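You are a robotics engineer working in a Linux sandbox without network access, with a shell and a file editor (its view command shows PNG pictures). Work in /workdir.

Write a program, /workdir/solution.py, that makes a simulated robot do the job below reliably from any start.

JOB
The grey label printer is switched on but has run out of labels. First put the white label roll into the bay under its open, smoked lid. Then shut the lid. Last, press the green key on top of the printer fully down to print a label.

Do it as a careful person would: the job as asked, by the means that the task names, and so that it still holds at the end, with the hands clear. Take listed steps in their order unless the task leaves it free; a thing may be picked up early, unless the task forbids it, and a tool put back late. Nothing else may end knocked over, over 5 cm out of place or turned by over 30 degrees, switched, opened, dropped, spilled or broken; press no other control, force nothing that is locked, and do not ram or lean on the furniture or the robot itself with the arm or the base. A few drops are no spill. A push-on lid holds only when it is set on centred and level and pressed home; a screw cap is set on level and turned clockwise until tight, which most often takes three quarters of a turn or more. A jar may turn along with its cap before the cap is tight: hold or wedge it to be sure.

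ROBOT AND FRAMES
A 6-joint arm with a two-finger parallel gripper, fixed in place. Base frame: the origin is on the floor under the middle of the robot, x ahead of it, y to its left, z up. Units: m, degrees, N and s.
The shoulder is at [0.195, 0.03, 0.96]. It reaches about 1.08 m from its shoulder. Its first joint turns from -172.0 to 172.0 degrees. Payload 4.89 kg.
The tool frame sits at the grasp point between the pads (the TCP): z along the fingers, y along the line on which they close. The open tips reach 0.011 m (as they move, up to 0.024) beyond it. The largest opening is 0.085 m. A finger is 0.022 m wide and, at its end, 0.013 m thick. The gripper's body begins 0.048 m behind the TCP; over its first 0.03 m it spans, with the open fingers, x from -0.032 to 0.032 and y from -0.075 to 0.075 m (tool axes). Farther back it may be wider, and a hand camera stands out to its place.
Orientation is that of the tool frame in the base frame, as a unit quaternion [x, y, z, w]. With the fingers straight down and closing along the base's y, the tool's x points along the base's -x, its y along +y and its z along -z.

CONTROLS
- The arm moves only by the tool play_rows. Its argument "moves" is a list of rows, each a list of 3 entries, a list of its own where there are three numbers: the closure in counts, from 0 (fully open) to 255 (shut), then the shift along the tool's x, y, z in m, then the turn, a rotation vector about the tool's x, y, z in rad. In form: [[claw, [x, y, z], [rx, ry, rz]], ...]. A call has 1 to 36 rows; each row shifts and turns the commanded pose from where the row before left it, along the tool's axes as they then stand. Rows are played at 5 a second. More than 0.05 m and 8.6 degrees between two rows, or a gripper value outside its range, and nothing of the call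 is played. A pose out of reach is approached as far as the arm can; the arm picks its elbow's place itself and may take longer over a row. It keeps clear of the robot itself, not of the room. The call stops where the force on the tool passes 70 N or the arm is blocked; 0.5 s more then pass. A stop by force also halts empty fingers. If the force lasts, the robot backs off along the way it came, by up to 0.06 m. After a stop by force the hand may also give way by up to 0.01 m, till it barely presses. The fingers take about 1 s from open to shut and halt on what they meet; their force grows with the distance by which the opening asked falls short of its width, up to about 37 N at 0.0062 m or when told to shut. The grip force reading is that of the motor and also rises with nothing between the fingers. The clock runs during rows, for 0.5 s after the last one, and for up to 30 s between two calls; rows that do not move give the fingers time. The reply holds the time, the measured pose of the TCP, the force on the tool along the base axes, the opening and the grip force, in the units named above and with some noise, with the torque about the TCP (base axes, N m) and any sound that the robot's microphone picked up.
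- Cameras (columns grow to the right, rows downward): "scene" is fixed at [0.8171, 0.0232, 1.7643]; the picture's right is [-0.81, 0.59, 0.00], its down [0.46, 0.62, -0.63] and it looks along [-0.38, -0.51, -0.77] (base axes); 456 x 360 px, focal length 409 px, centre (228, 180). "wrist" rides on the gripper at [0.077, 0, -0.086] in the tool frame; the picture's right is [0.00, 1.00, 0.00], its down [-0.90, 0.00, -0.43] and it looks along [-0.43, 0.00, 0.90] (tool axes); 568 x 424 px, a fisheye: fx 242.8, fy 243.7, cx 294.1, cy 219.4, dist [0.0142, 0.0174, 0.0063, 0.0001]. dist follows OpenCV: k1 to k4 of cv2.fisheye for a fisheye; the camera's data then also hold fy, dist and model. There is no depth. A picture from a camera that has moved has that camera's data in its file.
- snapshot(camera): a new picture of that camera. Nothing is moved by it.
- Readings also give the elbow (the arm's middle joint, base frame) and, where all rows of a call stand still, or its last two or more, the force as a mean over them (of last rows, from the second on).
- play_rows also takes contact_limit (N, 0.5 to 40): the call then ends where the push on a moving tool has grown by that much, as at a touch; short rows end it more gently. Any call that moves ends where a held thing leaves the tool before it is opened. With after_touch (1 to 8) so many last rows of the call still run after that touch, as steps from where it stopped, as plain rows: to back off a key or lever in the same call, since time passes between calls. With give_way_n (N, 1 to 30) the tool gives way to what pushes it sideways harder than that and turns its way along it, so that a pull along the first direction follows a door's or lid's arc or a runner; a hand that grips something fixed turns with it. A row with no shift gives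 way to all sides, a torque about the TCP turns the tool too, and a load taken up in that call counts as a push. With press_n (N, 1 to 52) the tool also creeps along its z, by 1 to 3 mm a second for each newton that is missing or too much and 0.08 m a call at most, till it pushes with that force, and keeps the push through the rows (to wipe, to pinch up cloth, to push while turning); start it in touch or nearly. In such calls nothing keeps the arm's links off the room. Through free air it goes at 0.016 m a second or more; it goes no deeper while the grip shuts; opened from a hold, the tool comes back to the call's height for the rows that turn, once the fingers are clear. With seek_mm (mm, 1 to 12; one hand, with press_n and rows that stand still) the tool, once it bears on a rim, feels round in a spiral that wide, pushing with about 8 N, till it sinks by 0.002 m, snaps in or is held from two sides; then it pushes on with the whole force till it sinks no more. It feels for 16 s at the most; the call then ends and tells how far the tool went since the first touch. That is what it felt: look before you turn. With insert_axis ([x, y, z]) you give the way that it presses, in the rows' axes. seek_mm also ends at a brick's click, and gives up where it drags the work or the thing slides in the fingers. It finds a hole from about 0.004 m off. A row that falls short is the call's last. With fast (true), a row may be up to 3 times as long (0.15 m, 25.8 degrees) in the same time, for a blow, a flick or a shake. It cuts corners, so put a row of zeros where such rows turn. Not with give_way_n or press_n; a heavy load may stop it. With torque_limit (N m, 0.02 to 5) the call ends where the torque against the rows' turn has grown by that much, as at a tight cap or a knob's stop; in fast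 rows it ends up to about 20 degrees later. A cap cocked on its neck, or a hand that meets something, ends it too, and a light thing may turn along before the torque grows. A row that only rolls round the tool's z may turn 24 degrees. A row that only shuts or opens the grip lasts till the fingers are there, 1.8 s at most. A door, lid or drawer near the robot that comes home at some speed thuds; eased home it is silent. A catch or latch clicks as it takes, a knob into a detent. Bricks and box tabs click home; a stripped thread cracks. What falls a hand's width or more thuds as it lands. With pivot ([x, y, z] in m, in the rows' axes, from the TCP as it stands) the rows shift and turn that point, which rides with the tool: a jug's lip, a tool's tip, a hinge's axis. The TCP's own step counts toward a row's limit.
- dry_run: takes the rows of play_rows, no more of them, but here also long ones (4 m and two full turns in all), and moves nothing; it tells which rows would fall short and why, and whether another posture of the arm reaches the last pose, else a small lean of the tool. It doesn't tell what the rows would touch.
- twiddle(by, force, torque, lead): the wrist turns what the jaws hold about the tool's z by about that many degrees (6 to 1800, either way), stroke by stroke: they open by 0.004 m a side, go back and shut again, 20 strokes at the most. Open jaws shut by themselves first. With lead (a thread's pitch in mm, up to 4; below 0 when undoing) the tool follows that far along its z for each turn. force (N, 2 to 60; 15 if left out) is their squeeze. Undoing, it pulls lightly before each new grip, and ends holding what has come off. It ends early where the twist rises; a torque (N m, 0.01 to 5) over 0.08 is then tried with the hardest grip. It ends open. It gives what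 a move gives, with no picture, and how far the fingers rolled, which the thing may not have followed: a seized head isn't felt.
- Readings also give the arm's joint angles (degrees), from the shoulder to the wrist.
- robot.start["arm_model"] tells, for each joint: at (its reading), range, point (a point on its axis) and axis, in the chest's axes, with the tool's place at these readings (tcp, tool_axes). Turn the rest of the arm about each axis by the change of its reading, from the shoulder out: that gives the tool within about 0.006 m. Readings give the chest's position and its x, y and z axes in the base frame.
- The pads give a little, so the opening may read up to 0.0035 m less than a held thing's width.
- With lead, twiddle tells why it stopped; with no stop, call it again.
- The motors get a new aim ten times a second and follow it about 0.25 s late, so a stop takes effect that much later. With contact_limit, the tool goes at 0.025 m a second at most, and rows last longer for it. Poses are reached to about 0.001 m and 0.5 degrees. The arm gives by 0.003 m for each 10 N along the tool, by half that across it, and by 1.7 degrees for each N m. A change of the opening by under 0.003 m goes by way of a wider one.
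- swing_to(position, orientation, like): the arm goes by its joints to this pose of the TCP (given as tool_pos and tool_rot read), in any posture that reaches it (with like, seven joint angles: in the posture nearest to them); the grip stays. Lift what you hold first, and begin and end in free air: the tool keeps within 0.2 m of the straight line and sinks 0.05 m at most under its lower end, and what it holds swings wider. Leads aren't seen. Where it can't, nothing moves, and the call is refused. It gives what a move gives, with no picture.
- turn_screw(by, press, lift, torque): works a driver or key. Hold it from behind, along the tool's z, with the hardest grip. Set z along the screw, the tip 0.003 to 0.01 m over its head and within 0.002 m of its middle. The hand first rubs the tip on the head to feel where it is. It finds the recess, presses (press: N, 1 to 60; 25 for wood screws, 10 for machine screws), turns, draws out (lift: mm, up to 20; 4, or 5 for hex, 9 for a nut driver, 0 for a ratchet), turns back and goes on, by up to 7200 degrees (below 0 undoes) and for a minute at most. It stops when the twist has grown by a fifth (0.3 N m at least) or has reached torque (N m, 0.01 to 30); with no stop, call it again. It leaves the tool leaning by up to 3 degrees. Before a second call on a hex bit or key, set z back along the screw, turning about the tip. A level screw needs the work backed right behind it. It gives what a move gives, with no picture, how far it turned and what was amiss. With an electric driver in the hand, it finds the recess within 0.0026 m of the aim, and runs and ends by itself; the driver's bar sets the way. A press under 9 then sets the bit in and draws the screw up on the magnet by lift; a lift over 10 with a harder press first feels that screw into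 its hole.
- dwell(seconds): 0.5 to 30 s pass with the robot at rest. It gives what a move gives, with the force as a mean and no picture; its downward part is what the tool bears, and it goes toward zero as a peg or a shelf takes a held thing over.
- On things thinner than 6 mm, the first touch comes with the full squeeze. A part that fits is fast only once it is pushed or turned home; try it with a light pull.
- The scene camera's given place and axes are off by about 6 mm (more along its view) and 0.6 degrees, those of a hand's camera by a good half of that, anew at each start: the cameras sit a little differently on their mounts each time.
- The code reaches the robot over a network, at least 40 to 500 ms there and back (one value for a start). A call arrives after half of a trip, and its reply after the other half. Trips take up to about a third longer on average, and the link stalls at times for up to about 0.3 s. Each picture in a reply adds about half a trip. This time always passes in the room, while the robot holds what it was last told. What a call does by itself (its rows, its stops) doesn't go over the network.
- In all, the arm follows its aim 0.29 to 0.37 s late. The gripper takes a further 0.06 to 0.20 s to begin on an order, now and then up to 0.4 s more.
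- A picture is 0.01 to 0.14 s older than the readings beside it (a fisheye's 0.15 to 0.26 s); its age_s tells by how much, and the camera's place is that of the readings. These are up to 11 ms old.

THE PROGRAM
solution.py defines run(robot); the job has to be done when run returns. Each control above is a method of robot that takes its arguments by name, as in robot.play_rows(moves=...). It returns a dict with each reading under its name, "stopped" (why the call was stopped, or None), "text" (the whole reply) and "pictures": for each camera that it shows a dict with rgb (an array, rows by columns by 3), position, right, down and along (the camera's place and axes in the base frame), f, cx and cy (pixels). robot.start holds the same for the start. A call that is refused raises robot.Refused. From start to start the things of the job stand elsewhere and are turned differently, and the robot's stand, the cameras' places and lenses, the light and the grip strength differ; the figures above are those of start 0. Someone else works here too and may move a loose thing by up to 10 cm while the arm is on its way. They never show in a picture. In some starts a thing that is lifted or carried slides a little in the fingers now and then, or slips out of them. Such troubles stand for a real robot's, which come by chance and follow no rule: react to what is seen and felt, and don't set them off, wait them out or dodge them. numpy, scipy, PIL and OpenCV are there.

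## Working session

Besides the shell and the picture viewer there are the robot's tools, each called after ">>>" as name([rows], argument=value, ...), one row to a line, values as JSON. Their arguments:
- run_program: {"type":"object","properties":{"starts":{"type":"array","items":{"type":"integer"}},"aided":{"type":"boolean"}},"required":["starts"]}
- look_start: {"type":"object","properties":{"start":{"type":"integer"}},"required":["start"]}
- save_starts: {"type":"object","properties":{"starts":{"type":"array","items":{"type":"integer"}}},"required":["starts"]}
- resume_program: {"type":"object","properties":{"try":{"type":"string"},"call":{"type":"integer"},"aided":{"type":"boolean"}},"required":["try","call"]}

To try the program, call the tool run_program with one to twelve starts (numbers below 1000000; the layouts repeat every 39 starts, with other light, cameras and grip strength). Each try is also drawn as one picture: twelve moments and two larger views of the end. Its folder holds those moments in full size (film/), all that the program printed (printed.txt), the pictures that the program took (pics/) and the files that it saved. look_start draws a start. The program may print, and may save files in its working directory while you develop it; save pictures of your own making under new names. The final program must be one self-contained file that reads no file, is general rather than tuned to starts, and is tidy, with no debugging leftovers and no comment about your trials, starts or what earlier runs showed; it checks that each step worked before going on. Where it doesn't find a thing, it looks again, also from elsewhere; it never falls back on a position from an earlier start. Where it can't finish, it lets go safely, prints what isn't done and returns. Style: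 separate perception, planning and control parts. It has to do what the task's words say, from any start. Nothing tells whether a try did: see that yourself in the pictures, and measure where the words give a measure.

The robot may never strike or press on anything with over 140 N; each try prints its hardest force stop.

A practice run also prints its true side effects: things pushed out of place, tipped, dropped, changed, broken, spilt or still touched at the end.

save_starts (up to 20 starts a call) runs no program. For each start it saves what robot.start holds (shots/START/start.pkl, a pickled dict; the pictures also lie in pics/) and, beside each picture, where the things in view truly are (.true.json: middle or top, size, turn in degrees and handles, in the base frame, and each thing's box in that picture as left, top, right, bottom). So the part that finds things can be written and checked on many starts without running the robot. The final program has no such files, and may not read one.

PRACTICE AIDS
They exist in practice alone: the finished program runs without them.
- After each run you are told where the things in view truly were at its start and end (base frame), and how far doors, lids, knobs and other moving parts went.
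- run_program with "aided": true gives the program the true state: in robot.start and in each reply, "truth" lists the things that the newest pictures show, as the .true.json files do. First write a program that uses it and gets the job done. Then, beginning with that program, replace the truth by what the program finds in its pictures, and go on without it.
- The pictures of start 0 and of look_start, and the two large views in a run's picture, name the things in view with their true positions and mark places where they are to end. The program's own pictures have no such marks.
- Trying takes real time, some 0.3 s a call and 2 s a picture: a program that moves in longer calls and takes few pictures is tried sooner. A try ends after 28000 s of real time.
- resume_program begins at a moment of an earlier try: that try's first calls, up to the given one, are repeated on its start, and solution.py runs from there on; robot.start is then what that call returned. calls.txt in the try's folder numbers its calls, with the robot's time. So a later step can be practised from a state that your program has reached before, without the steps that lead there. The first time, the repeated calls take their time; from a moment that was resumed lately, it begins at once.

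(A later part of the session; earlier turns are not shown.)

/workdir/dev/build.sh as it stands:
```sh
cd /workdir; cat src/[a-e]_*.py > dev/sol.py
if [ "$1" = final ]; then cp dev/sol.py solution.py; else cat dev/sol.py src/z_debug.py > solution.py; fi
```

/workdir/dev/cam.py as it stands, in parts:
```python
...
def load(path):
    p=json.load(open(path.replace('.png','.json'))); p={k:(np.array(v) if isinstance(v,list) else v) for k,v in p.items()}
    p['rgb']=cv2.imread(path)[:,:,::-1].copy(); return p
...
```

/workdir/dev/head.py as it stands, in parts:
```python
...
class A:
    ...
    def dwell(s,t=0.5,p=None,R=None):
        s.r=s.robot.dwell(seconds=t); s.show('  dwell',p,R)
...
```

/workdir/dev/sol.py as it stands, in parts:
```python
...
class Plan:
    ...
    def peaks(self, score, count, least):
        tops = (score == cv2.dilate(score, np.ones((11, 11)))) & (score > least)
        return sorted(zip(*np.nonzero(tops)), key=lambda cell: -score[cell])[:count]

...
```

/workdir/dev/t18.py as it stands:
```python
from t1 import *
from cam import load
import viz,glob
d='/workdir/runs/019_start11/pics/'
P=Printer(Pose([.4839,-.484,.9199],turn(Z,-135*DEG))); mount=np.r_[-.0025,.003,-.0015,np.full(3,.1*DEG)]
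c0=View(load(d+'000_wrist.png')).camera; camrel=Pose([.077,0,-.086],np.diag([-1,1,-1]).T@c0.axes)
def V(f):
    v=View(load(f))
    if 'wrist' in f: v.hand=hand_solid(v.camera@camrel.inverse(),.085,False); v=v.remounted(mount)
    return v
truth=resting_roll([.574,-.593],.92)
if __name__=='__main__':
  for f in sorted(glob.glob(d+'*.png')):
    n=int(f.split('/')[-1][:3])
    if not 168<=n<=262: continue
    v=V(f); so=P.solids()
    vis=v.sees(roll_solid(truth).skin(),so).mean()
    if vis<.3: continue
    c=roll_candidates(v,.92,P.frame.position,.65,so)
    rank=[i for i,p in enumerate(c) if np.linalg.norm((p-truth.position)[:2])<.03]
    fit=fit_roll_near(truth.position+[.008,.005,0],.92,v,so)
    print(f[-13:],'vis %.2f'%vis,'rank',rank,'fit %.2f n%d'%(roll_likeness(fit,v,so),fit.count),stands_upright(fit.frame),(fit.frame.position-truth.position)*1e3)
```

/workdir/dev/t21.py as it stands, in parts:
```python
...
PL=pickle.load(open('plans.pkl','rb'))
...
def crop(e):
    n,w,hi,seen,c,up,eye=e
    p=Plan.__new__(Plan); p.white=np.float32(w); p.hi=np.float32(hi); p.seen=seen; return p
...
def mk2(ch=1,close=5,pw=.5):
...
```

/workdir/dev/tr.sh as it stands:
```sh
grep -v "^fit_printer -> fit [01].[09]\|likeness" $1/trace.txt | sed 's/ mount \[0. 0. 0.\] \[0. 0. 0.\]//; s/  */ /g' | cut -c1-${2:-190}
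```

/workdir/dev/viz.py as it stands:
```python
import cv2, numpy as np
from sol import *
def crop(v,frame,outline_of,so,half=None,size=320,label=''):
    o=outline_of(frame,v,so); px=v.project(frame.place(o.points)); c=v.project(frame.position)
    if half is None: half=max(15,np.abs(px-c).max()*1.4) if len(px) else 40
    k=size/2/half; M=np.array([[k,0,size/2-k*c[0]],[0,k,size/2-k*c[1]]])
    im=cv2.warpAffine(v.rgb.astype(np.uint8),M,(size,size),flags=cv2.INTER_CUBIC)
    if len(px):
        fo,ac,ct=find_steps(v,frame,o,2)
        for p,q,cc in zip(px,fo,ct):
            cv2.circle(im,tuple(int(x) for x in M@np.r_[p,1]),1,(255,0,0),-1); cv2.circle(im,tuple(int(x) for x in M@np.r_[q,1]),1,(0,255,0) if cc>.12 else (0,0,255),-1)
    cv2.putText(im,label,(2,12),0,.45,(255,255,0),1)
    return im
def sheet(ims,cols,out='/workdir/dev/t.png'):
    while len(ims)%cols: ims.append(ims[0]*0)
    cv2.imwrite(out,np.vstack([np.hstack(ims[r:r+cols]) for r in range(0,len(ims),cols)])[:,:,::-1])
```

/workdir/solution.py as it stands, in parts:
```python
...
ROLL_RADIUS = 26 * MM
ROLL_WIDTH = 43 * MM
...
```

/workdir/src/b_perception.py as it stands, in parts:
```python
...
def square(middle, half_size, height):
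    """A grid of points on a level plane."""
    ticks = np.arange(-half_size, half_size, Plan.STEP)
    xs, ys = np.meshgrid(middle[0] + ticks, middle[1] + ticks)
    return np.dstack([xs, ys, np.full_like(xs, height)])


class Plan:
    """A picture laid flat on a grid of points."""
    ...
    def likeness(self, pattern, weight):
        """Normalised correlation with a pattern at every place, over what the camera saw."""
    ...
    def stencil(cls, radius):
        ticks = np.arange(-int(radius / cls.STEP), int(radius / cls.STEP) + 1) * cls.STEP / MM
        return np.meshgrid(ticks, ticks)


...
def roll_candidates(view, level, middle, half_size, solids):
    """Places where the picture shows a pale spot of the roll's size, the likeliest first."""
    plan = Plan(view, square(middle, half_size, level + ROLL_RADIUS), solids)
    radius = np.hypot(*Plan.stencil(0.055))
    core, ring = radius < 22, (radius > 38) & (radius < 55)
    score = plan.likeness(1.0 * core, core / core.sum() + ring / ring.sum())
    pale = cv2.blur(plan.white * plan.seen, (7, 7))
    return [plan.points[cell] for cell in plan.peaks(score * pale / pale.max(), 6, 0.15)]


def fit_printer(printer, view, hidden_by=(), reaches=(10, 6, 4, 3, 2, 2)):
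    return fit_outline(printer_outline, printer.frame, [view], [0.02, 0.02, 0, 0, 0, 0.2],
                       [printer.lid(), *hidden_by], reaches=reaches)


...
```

```bash
cd /workdir/dev; cat > t22.py <<'EOF'
from t21 import *
import viz
f=mk2(0,5,0.25); ims=[]; R=[]
for e in PL:
    p=crop(e); s=np.float32(f(p)); c=p.peaks(s,30,.01)
    d=[np.hypot(x[1]-e[4][0],x[0]-e[4][1])*4 for x in c]
    i=next((i for i,x in enumerate(d) if x<22),30); R.append(i)
    if i>2:
        j=int(np.argmin(d)); im=np.dstack([e[1]]*3).copy(); im[~e[3]]=im[~e[3]]*np.array([1,.4,.4])
        M=np.array([[3.,0,80-3*e[4][0]],[0,3,80-3*e[4][1]]]); im=cv2.warpAffine(im,M,(160,160))
        cv2.circle(im,(80,80),3,(0,255,0),-1); cv2.circle(im,tuple(int(x) for x in M@[c[j][1],c[j][0],1]),3,(0,0,255),-1)
        cv2.putText(im,f'{e[0][-28:].replace("pics/","").replace("start","")[:17]} r{j} {d[j]:.0f}',(1,10),0,.33,(255,255,0)); ims.append(im)
print([int((np.array(R)<=j).sum()) for j in (0,1,2,3,5,9,29)])
viz.sheet(ims,8)
EOF
time python3 t22.py
```

```text
[225, 236, 236, 237, 237, 237, 237]
real	0m24.800s
user	0m23.880s
sys	0m0.930s
```

View /workdir/dev/t.png

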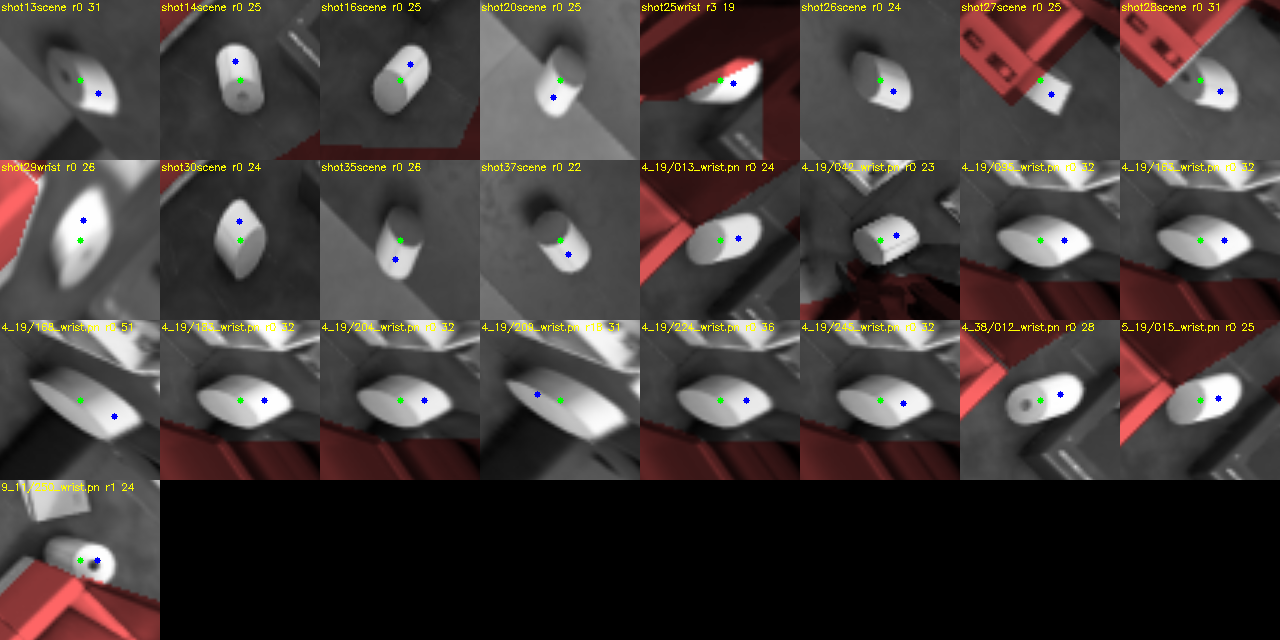

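```bash
cd /workdir/dev; cat > t22.py <<'EOF'
from t21 import *
f=mk2(0,5,0.25); C=[]
for e in PL:
    p=crop(e); s=np.float32(f(p)); c=p.peaks(s,8,.01); C.append((np.array(c)[:,::-1],[s[x] for x in c]))
for dh in (0,6,10,14,18,22):
    R=[];E=[];S=[]
    for e,(c,s) in zip(PL,C):
        eye=e[6]; q=eye[:2]+(c-eye[:2])*(eye[2]-dh/4)/eye[2]; d=np.linalg.norm(q-e[4],axis=1)*4
        i=next((i for i,x in enumerate(d) if x<20),30); R.append(i); E.append(d[i] if i<30 else np.nan); S.append(s[i] if i<30 else np.nan)
    print(dh,[int((np.array(R)<=j).sum()) for j in (0,1,2,3,5,9)],np.nanpercentile(E,[50,90]),np.nanpercentile(S,[0,2,10]))
EOF
time python3 t22.py
```

```text
0 [219, 229, 229, 230, 230, 230] [ 8.1  14.91] [0.73 0.76 0.85]
6 [237, 249, 249, 250, 250, 250] [ 6.3  13.06] [0.73 0.76 0.84]
10 [246, 256, 256, 257, 257, 257] [ 5.14 11.44] [0.73 0.78 0.85]
14 [248, 258, 258, 259, 259, 259] [4.58 9.65] [0.73 0.78 0.85]
18 [248, 258, 258, 259, 259, 259] [4.59 8.84] [0.73 0.78 0.85]
22 [245, 255, 255, 256, 256, 256] [ 5.05 10.65] [0.73 0.78 0.85]
real	0m27.338s
user	0m25.768s
sys	0m1.733s
```

```bash
cd /workdir; python3 - <<'EOF'
p='src/b_perception.py'; s=open(p).read()
old=s[s.index("    plan = Plan(view, square(middle, half_size, level + ROLL_RADIUS), solids)"):s.index("def fit_printer(")]
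new='''    plan = Plan(view, square(middle, half_size, level + ROLL_WIDTH), solids)
    plan.white = ndimage.grey_closing(plan.white * plan.seen, 5)       # fills the core's hole
    radius = np.hypot(*Plan.stencil(0.055))
    spot, ring = radius < 22, (radius > 38) & (radius < 55)
    score = plan.likeness(1.0 * spot, spot / spot.sum() + ring / ring.sum())
    pale = ndimage.uniform_filter(plan.white, 7).clip(1)
    return [plan.points[cell] for cell in plan.peaks(score * (pale / pale.max()) ** 0.25, 6, 0.4)]


'''
s=s.replace(old,new); open(p,'w').write(s)
EOF
cat > dev/resume.py <<'EOF'

_run = run
def run(robot):
    if 'arm_model' not in robot.start or len(robot.start.get('pictures', {})) < 2:
        r = dict(robot.dwell(seconds=0.5)); r['arm_model'] = MODEL
        r['pictures'] = {c: robot.snapshot(camera=c)['pictures'][c] for c in ('scene', 'wrist')}
        robot.start = r
    _run(robot)
EOF
cat > dev/mkresume.sh <<'EOF'
cd /workdir; sh dev/build.sh; cat dev/resume.py >> solution.py
python3 -c "
import pickle,numpy as np
m=pickle.load(open('shots/$1/start.pkl','rb'))['arm_model']
print('MODEL =',{k:np.array(v).tolist() for k,v in m.items()})" >> solution.py
EOF
sh dev/mkresume.sh 11; tail -1 solution.py | cut -c1-300; sed -n 132,139p runs/019_start11/calls.txt; cd dev; python3 t18.py
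```

```text
MODEL = {'at': [-39.67, -13.01, 0.0, 76.43, 63.42, 89.99, -39.68], 'range': [[-170.0, 170.0], [-95.0, 112.0], [0.0, 0.0], [2.0, 164.0], [-66.0, 273.0], [-170.0, 170.0], [-175.0, 175.0]], 'point': [[0.06, 0.0, 0.0], [0.1481, 0.1062, 0.0], [0.1481, 0.1062, 0.0], [-0.0092, 0.0665, 0.4141], [0.2607, -0.
132 322.8 s play_rows
133 327.9 s play_rows
134 329.8 s play_rows
135 331.8 s play_rows
136 332.1 s dry_run
137 334.9 s play_rows
138 335.0 s snapshot
139 337.3 s dry_run
171_wrist.png vis 1.00 rank [1] fit 1.00 n56 True [-1.18  0.62  0.18]
172_scene.png vis 0.83 rank [0] fit 0.95 n59 True [11.03 -0.71  0.1 ]
184_wrist.png vis 0.89 rank [4] fit 0.96 n55 True [-0.29  2.15  0.02]
187_wrist.png vis 0.92 rank [2] fit 0.93 n61 True [-0.82  1.56  0.07]
191_wrist.png vis 0.31 rank [] fit 0.60 n33 True [-1.16  0.8   0.02]
204_wrist.png vis 0.51 rank [] fit 0.73 n40 True [0.04 1.8  0.05]
214_wrist.png vis 0.44 rank [] fit 0.71 n39 True [-0.48  1.26 -0.15]
220_wrist.png vis 1.00 rank [2] fit 1.00 n56 True [-1.49 -0.14  0.  ]
230_scene.png vis 0.83 rank [0] fit 0.95 n59 True [11.05 -0.57  0.12]
238_wrist.png vis 1.00 rank [1] fit 1.00 n56 True [-1.46  0.42  0.15]
239_scene.png vis 0.83 rank [0] fit 0.95 n59 True [11.03 -0.72  0.1 ]
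250_wrist.png vis 0.89 rank [4] fit 1.00 n55 True [0.17 1.89 0.04]
253_wrist.png vis 0.94 rank [2] fit 0.95 n62 True [-1.07  1.37  0.06]
256_wrist.png vis 0.31 rank [] fit 0.60 n33 True [-1.35  1.    0.01]
```

>>> resume_program(try="019_start11", call=137)

```text
start 11: the program ran to its end; ended at 607 s after 137 calls; force stops 0; side effects: none; picture: runs/020_start11/film.png
truly, at the start (base frame, m): label roll middle [0.549, -0.289, 0.945], turned -56.0 degrees; label printer lid middle [0.559, -0.559, 1.048], turned to 95.0 degrees (shut 0.0, open 105.0); print key middle [0.447, -0.486, 1.0], slid to -0.0 (shut 0.0, open 0.002)
truly, at the end (base frame, m): label printer lid middle [0.522, -0.522, 1.003], turned to -0.0 degrees (shut 0.0, open 105.0); print key middle [0.447, -0.486, 1.0], slid to -0.0 (shut 0.0, open 0.002); label printer switch middle [0.481, -0.452, 1.004], slid to 0.012 (shut 0.0, open 0.012); label printer middle [0.484, -0.484, 0.959], turned -135.0 degrees; square sticky note pack middle [0.556, -0.685, 0.925], turned -102.0 degrees; square sticky note pack middle [0.461, -0.768, 0.925], turned -156.0 degrees; gel pen middle [0.733, -0.715, 0.991], turned -41.0 degrees; gel pen middle [0.713, -0.735, 0.991], turned 6.0 degrees; gel pen middle [0.772, -0.676, 0.991], turned -135.0 degrees; gel pen middle [0.673, -0.775, 0.991], turned 100.0 degrees; barcode reader switch middle [0.775, -0.36, 0.962], slid to 0.0 (shut 0.0, open 0.012); barcode reader middle [0.796, -0.449, 0.961], turned -135.0 degrees; gel pen middle [0.775, -0.718, 0.991], turned -166.0 degrees; gel pen middle [0.716, -0.778, 0.991], turned -25.0 degrees; square sticky note pack middle [0.601, -0.82, 0.925], turned -131.0 degrees;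 small sticky note pack middle [0.309, -0.811, 0.925], turned -130.0 degrees
truly, parts that move: label printer lid turns from 0 (shut) to 105 (open) degrees: 95 at the start, -0 to 95 on the way, -0 at the end; print key slides from 0 (shut) to 2 (open) mm: -0 at the start, -0 to 2 on the way, -0 at the end; label printer switch slides from 0 (shut) to 12 (open) mm: 12 at the start, 12 to 12 on the way, 12 at the end; barcode reader switch slides from 0 (shut) to 12 (open) mm: 0 at the start, 0 to 0 on the way, 0 at the end; kitchen scale tare button slides from 0 (shut) to 2 (open) mm: -0 at the start, -0 to -0 on the way, -0 at the end; top drawer unit drawer slides from 0 (shut) to 445 (open) mm: 0 at the start, 0 to 0 on the way, 0 at the end
Setback: the roll slipped out of the fingers.
Done.
```

```bash
cd /workdir; sh dev/tr.sh runs/020_start11 170 | grep "^grasp\|^==\|confirm\|^!!\|stopped\|REFU\|track_roll\|held\|roll_in"
```

```text
== measure_printer
== load_roll
roll_in_bay -> False (1.1s)
== find_roll
track_roll -> None (4.5s)
track_roll -> pose [ 314.8 -794.3 946.1] yaw 50.8 (4.8s)
confirm_roll -> None (0.2s)
track_roll -> pose [ 600.5 -574. 946.2] yaw 44.1 (0.1s)
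confirm_roll -> pose [ 600.6 -573.9 946.1] yaw 44.1 (0.5s)
== reach_for
== swing_lid
grasp [-18.8 146.3 53. ] h179 l0 xz0.0 gap63 w43 roll [-18.8 146.3 26. ] (10.4s)
track_roll -> pose [ 600.6 -573.8 946.5] yaw 44.3 (0.1s)
grasp [-18.9 146.4 53.4] h179 l0 xz0.0 gap63 w43 roll [-18.9 146.4 26.4] (2.0s)
track_roll -> pose [ 600.5 -574.2 946.8] yaw 44.2 (0.1s)
== lay_down
 play n26 t478 at [155.2 -9.8 161.6] h179 l0 err [ 0. -0.3 3.9] F[-0.3 0. -0.7] gap0.1 stopped in row 25: the held thing left the tool; the command thud 
!! lay_down the roll slipped out of the fingers
!! load_roll the roll slipped out of the fingers
== get_clear
== load_roll
== swing_lid
roll_in_bay -> False (0.7s)
== find_roll
track_roll -> pose [ 358.9 -591.3 946.3] yaw 44.4 (0.1s)
confirm_roll -> pose [ 359. -591.4 946.1] yaw 44.5 (0.4s)
== reach_for
grasp [164. -13. 53.] h-1 l0 xz0.0 gap63 w43 roll [164. -13. 26.] (1.9s)
track_roll -> pose [ 358.8 -591. 946.4] yaw 44.4 (0.1s)
grasp [163.8 -13.3 53.3] h-1 l0 xz0.0 gap63 w43 roll [163.8 -13.3 26.3] (1.8s)
track_roll -> pose [ 359.2 -591.2 946.8] yaw 44.6 (0.1s)
== put_roll_into_bay
held_roll -> pose [ 517.5 -518.3 1052.5] yaw 45.2 (0.1s)
roll_in_bay -> True (0.7s)
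== shut_lid
== swing_lid
 play n9 {'contact_limit': 6} t581 at [ -0.2 40.1 109.7] h-0 l0 err [0.1 0.3 5.7] F[0. 0.1 0.3] gap0.0 stopped in row 9: the force on the tool changed by as much a click 
== press_key
 play n11 {'contact_limit': 3} t598 at [ 28. -25.1 105.6] h0 l0 err [-0. 0.1 6.6] F[ 0. -1.1 1.2] gap0.0 stopped in row 11: the force on the tool changed by as much click
== finish
```

View /workdir/runs/020_start11/film.png

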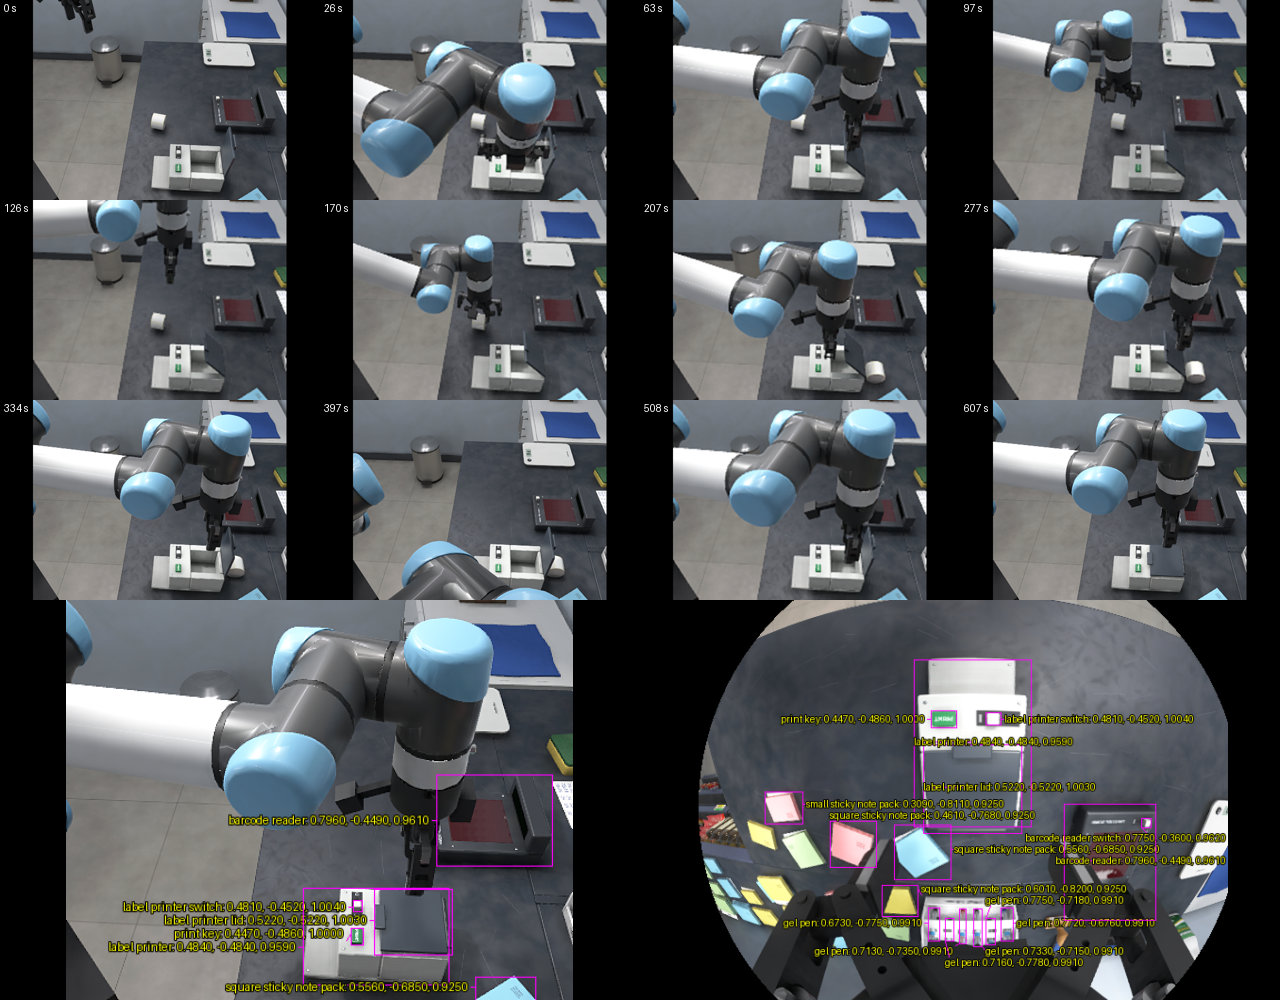

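```bash
cd /workdir; sh dev/build.sh
```

```text
(no output)
```

>>> run_program(starts=[5,9,16,23,33,36,25,8])

```text
start 5: the program ran to its end; ended at 177 s after 76 calls; force stops 0; side effects: none; picture: runs/021_start5/film.png
truly, at the start (base frame, m): label roll middle [0.51, -0.254, 0.945], turned -130.0 degrees; label printer lid middle [0.488, -0.629, 1.048], turned to 95.0 degrees (shut 0.0, open 105.0); print key middle [0.376, -0.557, 1.0], slid to -0.0 (shut 0.0, open 0.002); label printer switch middle [0.41, -0.523, 1.004], slid to 0.012 (shut 0.0, open 0.012)
truly, at the end (base frame, m): label printer lid middle [0.451, -0.593, 1.003], turned to -0.0 degrees (shut 0.0, open 105.0); print key middle [0.376, -0.557, 1.0], slid to -0.0 (shut 0.0, open 0.002); label printer switch middle [0.41, -0.523, 1.004], slid to 0.012 (shut 0.0, open 0.012); label printer middle [0.414, -0.555, 0.959], turned -135.0 degrees; square sticky note pack middle [0.485, -0.756, 0.925], turned -102.0 degrees; pen cap middle [0.643, -0.806, 1.049], turned 6.0 degrees; pen cap middle [0.662, -0.786, 1.049], turned -41.0 degrees; pen cap middle [0.701, -0.747, 1.049], turned -135.0 degrees; pen cap middle [0.603, -0.845, 1.049], turned 100.0 degrees; square sticky note pack middle [0.39, -0.839, 0.925], turned -156.0 degrees; gel pen middle [0.662, -0.786, 0.991], turned -41.0 degrees; gel pen middle [0.642, -0.806, 0.991], turned 6.0 degrees; pen cap middle [0.684, -0.809, 1.049], turned -119.0 degrees; pen cap middle [0.665, -0.829, 1.049], turned -72.0 degrees; pen cap middle [0.704, -0.789, 1.049], turned -166.0 degrees; gel pen middle [0.702, -0.747, 0.991], turned -135.0 degrees
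truly, parts that move: label printer lid turns from 0 (shut) to 105 (open) degrees: 95 at the start, -0 to 95 on the way, -0 at the end; print key slides from 0 (shut) to 2 (open) mm: -0 at the start, -0 to 2 on the way, -0 at the end; label printer switch slides from 0 (shut) to 12 (open) mm: 12 at the start, 12 to 12 on the way, 12 at the end; barcode reader switch slides from 0 (shut) to 12 (open) mm: 0 at the start, 0 to 0 on the way, 0 at the end; kitchen scale tare button slides from 0 (shut) to 2 (open) mm: -0 at the start, -0 to -0 on the way, -0 at the end; top drawer unit drawer slides from 0 (shut) to 445 (open) mm: 0 at the start, 0 to 0 on the way, 0 at the end
Done.

start 9: the program ran to its end; ended at 200 s after 98 calls; force stops 0; side effects: none; picture: runs/021_start9/film.png
truly, at the start (base frame, m): label roll middle [0.675, -0.257, 0.945], turned -53.0 degrees; label printer lid middle [0.559, -0.559, 1.048], turned to 95.0 degrees (shut 0.0, open 105.0); print key middle [0.447, -0.486, 1.0], slid to -0.0 (shut 0.0, open 0.002); label printer switch middle [0.481, -0.452, 1.004], slid to 0.012 (shut 0.0, open 0.012)
truly, at the end (base frame, m): label printer lid middle [0.522, -0.522, 1.003], turned to -0.0 degrees (shut 0.0, open 105.0); print key middle [0.447, -0.486, 1.0], slid to -0.0 (shut 0.0, open 0.002); label printer switch middle [0.481, -0.452, 1.004], slid to 0.012 (shut 0.0, open 0.012); label printer middle [0.484, -0.484, 0.959], turned -135.0 degrees; square sticky note pack middle [0.556, -0.685, 0.925], turned -102.0 degrees; pen cap middle [0.713, -0.735, 1.049], turned 6.0 degrees; pen cap middle [0.733, -0.716, 1.049], turned -41.0 degrees; pen cap middle [0.772, -0.676, 1.049], turned -135.0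 degrees; pen cap middle [0.673, -0.774, 1.049], turned 100.0 degrees; square sticky note pack middle [0.461, -0.768, 0.925], turned -156.0 degrees; gel pen middle [0.733, -0.715, 0.991], turned -41.0 degrees; gel pen middle [0.713, -0.735, 0.991], turned 6.0 degrees; pen cap middle [0.755, -0.738, 1.049], turned -119.0 degrees; pen cap middle [0.736, -0.758, 1.049], turned -72.0 degrees; pen cap middle [0.775, -0.718, 1.049], turned -166.0 degrees; gel pen middle [0.772, -0.676, 0.991], turned -135.0 degrees
truly, parts that move: label printer lid turns from 0 (shut) to 105 (open) degrees: 95 at the start, -0 to 95 on the way, -0 at the end; print key slides from 0 (shut) to 2 (open) mm: -0 at the start, -0 to 2 on the way, -0 at the end; label printer switch slides from 0 (shut) to 12 (open) mm: 12 at the start, 12 to 12 on the way, 12 at the end; barcode reader switch slides from 0 (shut) to 12 (open) mm: 0 at the start, 0 to 0 on the way, 0 at the end; kitchen scale tare button slides from 0 (shut) to 2 (open) mm: -0 at the start, -0 to -0 on the way, -0 at the end
Done.

start 16: the program ran to its end; ended at 176 s after 82 calls; force stops 0; side effects: none; picture: runs/021_start16/film.png
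truly, at the start (base frame, m): label roll middle [0.668, -0.236, 0.945], turned -49.0 degrees; label printer lid middle [0.488, -0.559, 1.048], turned to 95.0 degrees (shut 0.0, open 105.0); print key middle [0.376, -0.486, 1.0], slid to -0.0 (shut 0.0, open 0.002); label printer switch middle [0.41, -0.452, 1.004], slid to 0.012 (shut 0.0, open 0.012)
truly, at the end (base frame, m): label printer lid middle [0.452, -0.522, 1.003], turned to -0.0 degrees (shut 0.0, open 105.0); print key middle [0.376, -0.486, 1.0], slid to -0.0 (shut 0.0, open 0.002); label printer switch middle [0.41, -0.452, 1.004], slid to 0.012 (shut 0.0, open 0.012); label printer middle [0.414, -0.484, 0.959], turned -135.0 degrees; square sticky note pack middle [0.485, -0.685, 0.925], turned -102.0 degrees; pen cap middle [0.643, -0.735, 1.049], turned 6.0 degrees; pen cap middle [0.662, -0.716, 1.049], turned -41.0 degrees; pen cap middle [0.701, -0.676, 1.049], turned -135.0 degrees; pen cap middle [0.603, -0.775, 1.049], turned 100.0 degrees; square sticky note pack middle [0.39, -0.768, 0.925], turned -156.0 degrees; gel pen middle [0.662, -0.715, 0.991], turned -41.0 degrees; gel pen middle [0.642, -0.735, 0.991], turned 6.0 degrees; pen cap middle [0.684, -0.738, 1.049], turned -119.0 degrees; pen cap middle [0.665, -0.758, 1.049], turned -72.0 degrees; pen cap middle [0.704, -0.718, 1.049], turned -166.0 degrees; gel pen middle [0.702, -0.676, 0.991], turned -135.0 degrees
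truly, parts that move: label printer lid turns from 0 (shut) to 105 (open) degrees: 95 at the start, -0 to 95 on the way, -0 at the end; print key slides from 0 (shut) to 2 (open) mm: -0 at the start, -0 to 2 on the way, -0 at the end; label printer switch slides from 0 (shut) to 12 (open) mm: 12 at the start, 12 to 12 on the way, 12 at the end; barcode reader switch slides from 0 (shut) to 12 (open) mm: 0 at the start, 0 to 0 on the way, 0 at the end; kitchen scale tare button slides from 0 (shut) to 2 (open) mm: -0 at the start, -0 to -0 on the way, -0 at the end
Done.

start 23: the program ran to its end; ended at 182 s after 77 calls; force stops 0; side effects: none; picture: runs/021_start23/film.png
truly, at the start (base frame, m): label roll middle [0.604, -0.421, 0.945], turned 113.0 degrees; label printer lid middle [0.488, -0.629, 1.048], turned to 95.0 degrees (shut 0.0, open 105.0); print key middle [0.376, -0.557, 1.0], slid to -0.0 (shut 0.0, open 0.002); label printer switch middle [0.41, -0.523, 1.004], slid to 0.012 (shut 0.0, open 0.012); label printer middle [0.414, -0.555, 0.959], turned -135.0 degrees
truly, at the end (base frame, m): label printer lid middle [0.452, -0.593, 1.003], turned to -0.0 degrees (shut 0.0, open 105.0); print key middle [0.376, -0.557, 1.0], slid to -0.0 (shut 0.0, open 0.002); label printer switch middle [0.41, -0.523, 1.004], slid to 0.012 (shut 0.0, open 0.012); label printer middle [0.414, -0.555, 0.959], turned -135.0 degrees; square sticky note pack middle [0.485, -0.756, 0.925], turned -102.0 degrees; pen cap middle [0.643, -0.806, 1.049], turned 6.0 degrees; pen cap middle [0.662, -0.786, 1.049], turned -41.0 degrees; pen cap middle [0.701, -0.747, 1.049], turned -135.0 degrees; pen cap middle [0.603, -0.845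, 1.049], turned 100.0 degrees; square sticky note pack middle [0.39, -0.839, 0.925], turned -156.0 degrees; gel pen middle [0.662, -0.786, 0.991], turned -41.0 degrees; gel pen middle [0.642, -0.806, 0.991], turned 6.0 degrees; gel pen middle [0.702, -0.747, 0.991], turned -135.0 degrees; gel pen middle [0.603, -0.846, 0.991], turned 100.0 degrees; pen cap middle [0.626, -0.868, 1.049], turned 22.0 degrees; barcode reader switch middle [0.704, -0.431, 0.962], slid to 0.0 (shut 0.0, open 0.012)
truly, parts that move: label printer lid turns from 0 (shut) to 105 (open) degrees: 95 at the start, -0 to 95.2 on the way, -0 at the end; print key slides from 0 (shut) to 2 (open) mm: -0 at the start, -0 to 2 on the way, -0 at the end; label printer switch slides from 0 (shut) to 12 (open) mm: 12 at the start, 12 to 12 on the way, 12 at the end; barcode reader switch slides from 0 (shut) to 12 (open) mm: 0 at the start, 0 to 0 on the way, 0 at the end; kitchen scale tare button slides from 0 (shut) to 2 (open) mm: -0 at the start, -0 to -0 on the way, -0 at the end
Done.

start 33: the program ran to its end; ended at 199 s after 92 calls; force stops 0; side effects: none; picture: runs/021_start33/film.png
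truly, at the start (base frame, m): label roll middle [0.687, -0.218, 0.945], turned -26.0 degrees; label printer lid middle [0.453, -0.594, 1.048], turned to 95.0 degrees (shut 0.0, open 105.0); print key middle [0.341, -0.522, 1.0], slid to -0.0 (shut 0.0, open 0.002); label printer switch middle [0.375, -0.488, 1.004], slid to 0.012 (shut 0.0, open 0.012); label printer middle [0.378, -0.52, 0.959], turned -135.0 degrees
truly, at the end (base frame, m): label printer lid middle [0.416, -0.558, 1.003], turned to -0.0 degrees (shut 0.0, open 105.0); print key middle [0.341, -0.522, 1.0], slid to -0.0 (shut 0.0, open 0.002); label printer switch middle [0.375, -0.488, 1.004], slid to 0.012 (shut 0.0, open 0.012); label printer middle [0.378, -0.52, 0.959], turned -135.0 degrees; square sticky note pack middle [0.45, -0.721, 0.925], turned -102.0 degrees; pen cap middle [0.607, -0.771, 1.049], turned 6.0 degrees; pen cap middle [0.627, -0.751, 1.049], turned -41.0 degrees; pen cap middle [0.666, -0.712, 1.049], turned -135.0 degrees; pen cap middle [0.567, -0.81, 1.049], turned 100.0 degrees; square sticky note pack middle [0.355, -0.804, 0.925], turned -156.0 degrees; gel pen middle [0.627, -0.751, 0.991], turned -41.0 degrees; gel pen middle [0.607, -0.771, 0.991], turned 6.0 degrees; pen cap middle [0.649, -0.774, 1.049], turned -119.0 degrees; pen cap middle [0.63, -0.794, 1.049], turned -72.0 degrees; pen cap middle [0.669, -0.754, 1.049], turned -166.0 degrees; gel pen middle [0.666, -0.711, 0.991], turned -135.0 degrees
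truly, parts that move: label printer lid turns from 0 (shut) to 105 (open) degrees: 95 at the start, -0 to 95.1 on the way, -0 at the end; print key slides from 0 (shut) to 2 (open) mm: -0 at the start, -0 to 2 on the way, -0 at the end; label printer switch slides from 0 (shut) to 12 (open) mm: 12 at the start, 12 to 12 on the way, 12 at the end; barcode reader switch slides from 0 (shut) to 12 (open) mm: 0 at the start, 0 to 0 on the way, 0 at the end; kitchen scale tare button slides from 0 (shut) to 2 (open) mm: -0 at the start, -0 to -0 on the way, -0 at the end
Done.

start 36: the program ran to its end; ended at 160 s after 75 calls; force stops 0; side effects: none; picture: runs/021_start36/film.png
truly, at the start (base frame, m): label roll middle [0.528, -0.428, 0.945], turned 3.0 degrees; label printer lid middle [0.488, -0.629, 1.048], turned to 95.0 degrees (shut 0.0, open 105.0); print key middle [0.376, -0.557, 1.0], slid to -0.0 (shut 0.0, open 0.002)
truly, at the end (base frame, m): label printer lid middle [0.452, -0.593, 1.003], turned to -0.0 degrees (shut 0.0, open 105.0); print key middle [0.376, -0.557, 1.0], slid to -0.0 (shut 0.0, open 0.002); label printer switch middle [0.41, -0.523, 1.004], slid to 0.012 (shut 0.0, open 0.012); label printer middle [0.414, -0.555, 0.959], turned -135.0 degrees; square sticky note pack middle [0.485, -0.756, 0.925], turned -102.0 degrees; pen cap middle [0.643, -0.806, 1.049], turned 6.0 degrees; pen cap middle [0.662, -0.786, 1.049], turned -41.0 degrees; pen cap middle [0.603, -0.845, 1.049], turned 100.0 degrees; square sticky note pack middle [0.39, -0.839, 0.925], turned -156.0 degrees; gel pen middle [0.662, -0.786, 0.991], turned -41.0 degrees; gel pen middle [0.642, -0.806, 0.991], turned 6.0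 degrees; gel pen middle [0.702, -0.747, 0.991], turned -135.0 degrees; pen cap middle [0.645, -0.849, 1.049], turned -25.0 degrees; gel pen middle [0.603, -0.846, 0.991], turned 100.0 degrees; barcode reader switch middle [0.704, -0.431, 0.962], slid to 0.0 (shut 0.0, open 0.012); pen cap middle [0.626, -0.868, 1.049], turned 22.0 degrees
truly, parts that move: label printer lid turns from 0 (shut) to 105 (open) degrees: 95 at the start, -0 to 95 on the way, -0 at the end; print key slides from 0 (shut) to 2 (open) mm: -0 at the start, -0 to 2 on the way, -0 at the end; label printer switch slides from 0 (shut) to 12 (open) mm: 12 at the start, 12 to 12 on the way, 12 at the end; barcode reader switch slides from 0 (shut) to 12 (open) mm: 0 at the start, 0 to 0 on the way, 0 at the end; kitchen scale tare button slides from 0 (shut) to 2 (open) mm: -0 at the start, -0 to -0 on the way, -0 at the end
Done.

start 25: the program ran to its end; ended at 160 s after 78 calls; force stops 0; side effects: none; picture: runs/021_start25/film.png
truly, at the start (base frame, m): label roll middle [0.583, -0.547, 0.945], turned 4.0 degrees; roll bay top [0.414, -0.555, 0.932], turned -135.0 degrees; label printer lid middle [0.453, -0.594, 1.048], turned to 95.0 degrees (shut 0.0, open 105.0); print key middle [0.341, -0.522, 1.0], slid to -0.0 (shut 0.0, open 0.002); label printer switch middle [0.375, -0.488, 1.004], slid to 0.012 (shut 0.0, open 0.012); label printer middle [0.378, -0.52, 0.959], turned -135.0 degrees
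truly, at the end (base frame, m): label printer lid middle [0.416, -0.557, 1.003], turned to -0.0 degrees (shut 0.0, open 105.0); print key middle [0.341, -0.522, 1.0], slid to -0.0 (shut 0.0, open 0.002); label printer switch middle [0.375, -0.488, 1.004], slid to 0.012 (shut 0.0, open 0.012); label printer middle [0.378, -0.52, 0.959], turned -135.0 degrees; square sticky note pack middle [0.45, -0.721, 0.925], turned -102.0 degrees; square sticky note pack middle [0.355, -0.804, 0.925], turned -156.0 degrees; gel pen middle [0.627, -0.751, 0.991], turned -41.0 degrees; gel pen middle [0.607, -0.771, 0.991], turned 6.0 degrees; gel pen middle [0.666, -0.711, 0.991], turned -135.0 degrees; gel pen middle [0.567, -0.81, 0.991], turned 100.0 degrees; barcode reader switch middle [0.669, -0.396, 0.962], slid to 0.0 (shut 0.0, open 0.012); barcode reader middle [0.69, -0.484, 0.961], turned -135.0 degrees; gel pen middle [0.669, -0.754, 0.991], turned -166.0 degrees; gel pen middle [0.61, -0.813, 0.991], turned -25.0 degrees; square sticky note pack middle [0.495, -0.856, 0.925], turned -131.0 degrees; small sticky note pack middle [0.203, -0.847, 0.925], turned -130.0 degrees
truly, parts that move: label printer lid turns from 0 (shut) to 105 (open) degrees: 95 at the start, -0 to 95 on the way, -0 at the end; print key slides from 0 (shut) to 2 (open) mm: -0 at the start, -0 to 2 on the way, -0 at the end; label printer switch slides from 0 (shut) to 12 (open) mm: 12 at the start, 12 to 12 on the way, 12 at the end; barcode reader switch slides from 0 (shut) to 12 (open) mm: 0 at the start, 0 to 0 on the way, 0 at the end
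Done.

start 8: the program ran to its end; ended at 226 s after 115 calls; force stops 0; side effects: none; picture: runs/021_start8/film.png
truly, at the start (base frame, m): label roll middle [0.736, -0.319, 0.945], turned 131.0 degrees; roll bay top [0.449, -0.59, 0.932], turned -135.0 degrees; label printer lid middle [0.488, -0.629, 1.048], turned to 95.0 degrees (shut 0.0, open 105.0); print key middle [0.376, -0.557, 1.0], slid to -0.0 (shut 0.0, open 0.002); barcode reader switch middle [0.704, -0.431, 0.962], slid to 0.0 (shut 0.0, open 0.012); label printer switch middle [0.41, -0.523, 1.004], slid to 0.012 (shut 0.0, open 0.012)
truly, at the end (base frame, m): label printer lid middle [0.451, -0.593, 1.003], turned to -0.0 degrees (shut 0.0, open 105.0); print key middle [0.376, -0.557, 1.0], slid to -0.0 (shut 0.0, open 0.002); label printer switch middle [0.41, -0.523, 1.004], slid to 0.012 (shut 0.0, open 0.012); label printer middle [0.414, -0.555, 0.959], turned -135.0 degrees; square sticky note pack middle [0.485, -0.756, 0.925], turned -102.0 degrees; pen cap middle [0.662, -0.786, 1.049], turned -41.0 degrees; pen cap middle [0.701, -0.747, 1.049], turned -135.0 degrees; square sticky note pack middle [0.39, -0.839, 0.925], turned -156.0 degrees; gel pen middle [0.662, -0.786, 0.991], turned -41.0 degrees; gel pen middle [0.642, -0.806, 0.991], turned 6.0 degrees; gel pen middle [0.702, -0.747, 0.991], turned -135.0 degrees; gel pen middle [0.603, -0.846, 0.991], turned 100.0 degrees; pen cap middle [0.724, -0.769, 1.049], turned 147.0 degrees; barcode reader switch middle [0.704, -0.431, 0.962], slid to 0.0 (shut 0.0, open 0.012); barcode reader middle [0.725, -0.52, 0.961], turned -135.0 degrees; gel pen middle [0.685, -0.809, 0.991], turned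 -119.0 degrees
truly, parts that move: label printer lid turns from 0 (shut) to 105 (open) degrees: 95 at the start, -0 to 95 on the way, -0 at the end; print key slides from 0 (shut) to 2 (open) mm: -0 at the start, -0 to 2 on the way, -0 at the end; barcode reader switch slides from 0 (shut) to 12 (open) mm: 0 at the start, 0 to 0 on the way, 0 at the end; label printer switch slides from 0 (shut) to 12 (open) mm: 12 at the start, 12 to 12 on the way, 12 at the end; kitchen scale tare button slides from 0 (shut) to 2 (open) mm: -0 at the start, -0 to -0 on the way, -0 at the end
Setback: the roll slipped out of the fingers.
Done.
```

```bash
cd /workdir; for s in 9 33 8; do echo "--- $s"; sh dev/tr.sh runs/021_start$s 170 | grep "^grasp\|^==\|confirm\|^!!\|stopped\|REFU\|track_roll\|held\|roll_in\|calib"; done
```

```text
--- 9
== measure_printer
calibrate -> fit 1.00 n1082 [ 484.8 -485.2 919.9] mount [1. 0.7 3.3] [-0.1 0.3 0.4] (0.5s)
== load_roll
roll_in_bay -> False (1.2s)
== find_roll
track_roll -> pose [ 675.4 -257.4 945.9] yaw 126.5 (1.0s)
confirm_roll -> pose [ 675.5 -257.5 945.9] yaw 126.6 (0.6s)
== reach_for
grasp [-295.5 -27.5 53. ] h82 l0 xz0.0 gap63 w43 roll [-295.5 -27.5 26. ] (2.9s)
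track_roll -> pose [ 675.4 -257.4 945.9] yaw 126.6 (0.1s)
grasp [-295.6 -27.6 53. ] h82 l0 xz0.0 gap63 w43 roll [-295.6 -27.6 26. ] (2.6s)
track_roll -> pose [ 617.2 -225.6 946.4] yaw -14.5 (1.1s)
track_roll -> pose [ 617.1 -225.7 945.9] yaw -13.9 (1.4s)
grasp [-276.5 -91.2 53. ] h121 l0 xz0.0 gap63 w43 roll [-276.5 -91.2 26. ] (2.9s)
track_roll -> pose [ 617. -226. 946.] yaw -13.9 (0.1s)
grasp [-276.3 -91.1 53. ] h121 l0 xz0.0 gap63 w43 roll [-276.3 -91.1 26. ] (3.0s)
track_roll -> pose [ 617.1 -225.7 945.8] yaw -13.9 (0.1s)
== put_roll_into_bay
held_roll -> pose [ 518.8 -519.9 1058.9] yaw -135.3 (0.1s)
roll_in_bay -> True (1.2s)
== shut_lid
== swing_lid
 play n9 {'contact_limit': 6} t167 at [ 0.2 41.4 109.9] h0 l0 err [ 0.7 -1. 5.9] F[ 0.4 0.5 -0.4] gap0.0 stopped in row 9: the force on the tool changed by as much a clic
== press_key
 play n11 {'contact_limit': 3} t189 at [ 28.4 -24.4 105.6] h0 l0 err [ 0.1 -0.7 6.6] F[0.3 0.1 1.9] gap0.0 stopped in row 10: the force on the tool changed by as much cli
== finish
--- 33
== measure_printer
calibrate -> fit 1.00 n1060 [ 379.3 -520.1 919.4] mount [ 1.4 0.3 -3.7] [-0. -0.1 0.1] (0.5s)
== load_roll
roll_in_bay -> False (1.2s)
== find_roll
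track_roll -> pose [ 687. -218.8 945.5] yaw -27.1 (0.1s)
confirm_roll -> pose [ 687.1 -218.9 945.4] yaw -26.7 (0.6s)
== reach_for
grasp [-430.5 2.7 53. ] h-71 l0 xz0.0 gap63 w43 roll [-430.5 2.7 26. ] (2.9s)
track_roll -> pose [ 687.2 -218.7 945.6] yaw -26.7 (0.1s)
grasp [-430.7 2.6 53.2] h-71 l0 xz0.0 gap63 w43 roll [-430.7 2.6 26.2] (2.8s)
track_roll -> pose [ 687.1 -218.1 945.7] yaw -26.8 (0.1s)
== put_roll_into_bay
held_roll -> pose [ 414.1 -553.4 1058.4] yaw 44.7 (0.1s)
roll_in_bay -> True (1.2s)
== shut_lid
== swing_lid
 play n9 {'contact_limit': 6} t167 at [ -1.4 38.2 110.2] h-0 l0 err [-0.4 2.5 6.2] F[ 0.1 -0.6 1.7] gap0.1 stopped in row 8: the force on the tool changed by as much a cl
== press_key
 play n11 {'contact_limit': 3} t186 at [ 28. -24.5 106. ] h0 l0 err [ 0.3 -0.4 7. ] F[-0.6 0.3 1.1] gap0.0 stopped in row 11: the force on the tool changed by as much cli
== finish
--- 8
== measure_printer
calibrate -> fit 1.00 n1084 [ 413. -555.8 919.9] mount [-0.7 2.1 5.1] [-0.1 0.2 -0. ] (0.3s)
== load_roll
roll_in_bay -> False (0.9s)
== find_roll
track_roll -> pose [ 735.1 -319.5 946. ] yaw 131.1 (0.1s)
confirm_roll -> pose [ 735.2 -319.7 945.9] yaw 131.2 (0.6s)
== reach_for
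grasp [-395.1 59.3 53. ] h-94 l0 xz0.0 gap63 w43 roll [-395.1 59.3 26. ] (3.1s)
track_roll -> pose [ 758.5 -374.5 946.4] yaw 101.5 (1.3s)
grasp [-373. 114.6 53.4] h-123 l0 xz0.0 gap63 w43 roll [-373. 114.6 26.4] (2.6s)
track_roll -> pose [ 758.8 -374.4 946.6] yaw 101.7 (0.1s)
grasp [-373.3 114.8 53.7] h-123 l0 xz0.0 gap63 w43 roll [-373.3 114.8 26.7] (2.4s)
track_roll -> pose [ 758.9 -373.9 946.6] yaw 101.9 (0.1s)
 play n9 t90 at [-373.6 114.1 124.2] h-123 l0 err [-0.2 0.7 0.5] F[ 0.3 -0.7 0.2] gap0.0 stopped in row 9: the held thing left the tool; the commande 
!! load_roll the roll slipped out of the fingers
== get_clear
== load_roll
roll_in_bay -> False (1.1s)
== find_roll
track_roll -> pose [ 753.2 -350.7 945.9] yaw 101.6 (1.2s)
confirm_roll -> pose [ 753.2 -350.8 945.9] yaw 101.8 (0.6s)
== reach_for
grasp [-386. 94.2 53. ] h57 l0 xz0.0 gap63 w43 roll [-386. 94.2 26. ] (3.0s)
track_roll -> pose [ 753.1 -350.8 946.2] yaw 101.6 (0.1s)
grasp [-385.9 94.1 53.2] h57 l0 xz0.0 gap63 w43 roll [-385.9 94.1 26.2] (2.9s)
track_roll -> pose [ 753.2 -350.7 946.2] yaw 101.6 (0.1s)
== put_roll_into_bay
held_roll -> pose [ 444.9 -590.1 1051.6] yaw 44.5 (0.1s)
roll_in_bay -> True (1.2s)
== shut_lid
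== swing_lid
 play n9 {'contact_limit': 6} t200 at [ -0.1 40.2 110. ] h-0 l0 err [0. 0. 6.] F[-1.1 0. 0.5] gap0.0 stopped in row 9: the force on the tool changed by as much a click 
== press_key
 play n11 {'contact_limit': 3} t217 at [ 28.5 -24.4 106.1] h0 l0 err [ 0.1 -0.8 7.1] F[ 0.4 -0.8 2.2] gap0.0 stopped in row 11: the force on the tool changed by as much c
== finish
```

```bash
cd /workdir; for s in 5 9 16 23 33 36 25 8; do sed -n '/== press_key/,/== finish/p' runs/021_start$s/trace.txt | grep "contact_limit\|press_n" | sed 's/  */ /g; s/stopped in row.*as much//' | cut -c1-170; done
```

```text
 play n11 {'contact_limit': 3} t166 at [ 27.6 -24.9 105.7] h-0 l0 err [0.4 0.2 6.7] F[-0.2 0.1 1.9] gap0.0  click 
 play n6 {'press_n': 10} t168 at [ 27.4 -25.4 104.9] h-0 l0 err [-0.2 0.6 -0.8] F[0.5 1.3 8.9] gap0.0 
 play n11 {'contact_limit': 3} t189 at [ 28.4 -24.4 105.6] h0 l0 err [ 0.1 -0.7 6.6] F[0.3 0.1 1.9] gap0.0  click 
 play n6 {'press_n': 10} t191 at [ 28.4 -24.8 105. ] h0 l0 err [-0.3 0.3 -0.6] F[-0.5 1.6 9. ] gap0.0 
 play n11 {'contact_limit': 3} t165 at [ 28.8 -24.9 106. ] h0 l0 err [-0.5 -0.7 7. ] F[-0.6 0.4 1.3] gap0.0  click 
 play n6 {'press_n': 10} t167 at [ 28.5 -25.3 105.2] h0 l0 err [ 0. 0.5 -0.8] F[-1. 0.3 9.1] gap0.0 
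 play n11 {'contact_limit': 3} t170 at [ 28.2 -24.5 105.7] h-0 l0 err [ 0.2 -0.5 6.7] F[0. 0. 1.8] gap0.0  click 
 play n6 {'press_n': 10} t173 at [ 28.2 -24.5 104.7] h-0 l0 err [ 0. 0. -1.] F[-0.3 1.2 10.4] gap0.0 
 play n11 {'contact_limit': 3} t186 at [ 28. -24.5 106. ] h0 l0 err [ 0.3 -0.4 7. ] F[-0.6 0.3 1.1] gap0.0  click 
 play n6 {'press_n': 10} t188 at [ 28. -24.5 105.5] h0 l0 err [ 0. 0. -0.5] F[0.6 0.3 9.5] gap0.0 
 play n11 {'contact_limit': 3} t150 at [ 28.4 -25.1 105.5] h-0 l0 err [-0.3 -0.2 6.5] F[-0.1 0.9 1.8] gap0.0  click 
 play n6 {'press_n': 10} t152 at [ 28.4 -25.2 105.1] h-0 l0 err [-0.1 0.1 -0.4] F[ 0.4 1.1 11.5] gap0.0 
 play n11 {'contact_limit': 3} t150 at [ 27.9 -25.7 105.7] h0 l0 err [-0.4 0.5 6.7] F[-0.5 -0.1 2. ] gap0.1  click 
 play n6 {'press_n': 10} t152 at [ 28. -25.7 105. ] h0 l0 err [-0.1 0. -0.7] F[ 0.1 2. 10. ] gap0.1 
 play n11 {'contact_limit': 3} t217 at [ 28.5 -24.4 106.1] h0 l0 err [ 0.1 -0.8 7.1] F[ 0.4 -0.8 2.2] gap0.0  click 
 play n6 {'press_n': 10} t219 at [ 28.5 -24.2 105. ] h0 l0 err [ 0.1 -0.1 -1.1] F[0.1 0.2 9.5] gap0.0 
```

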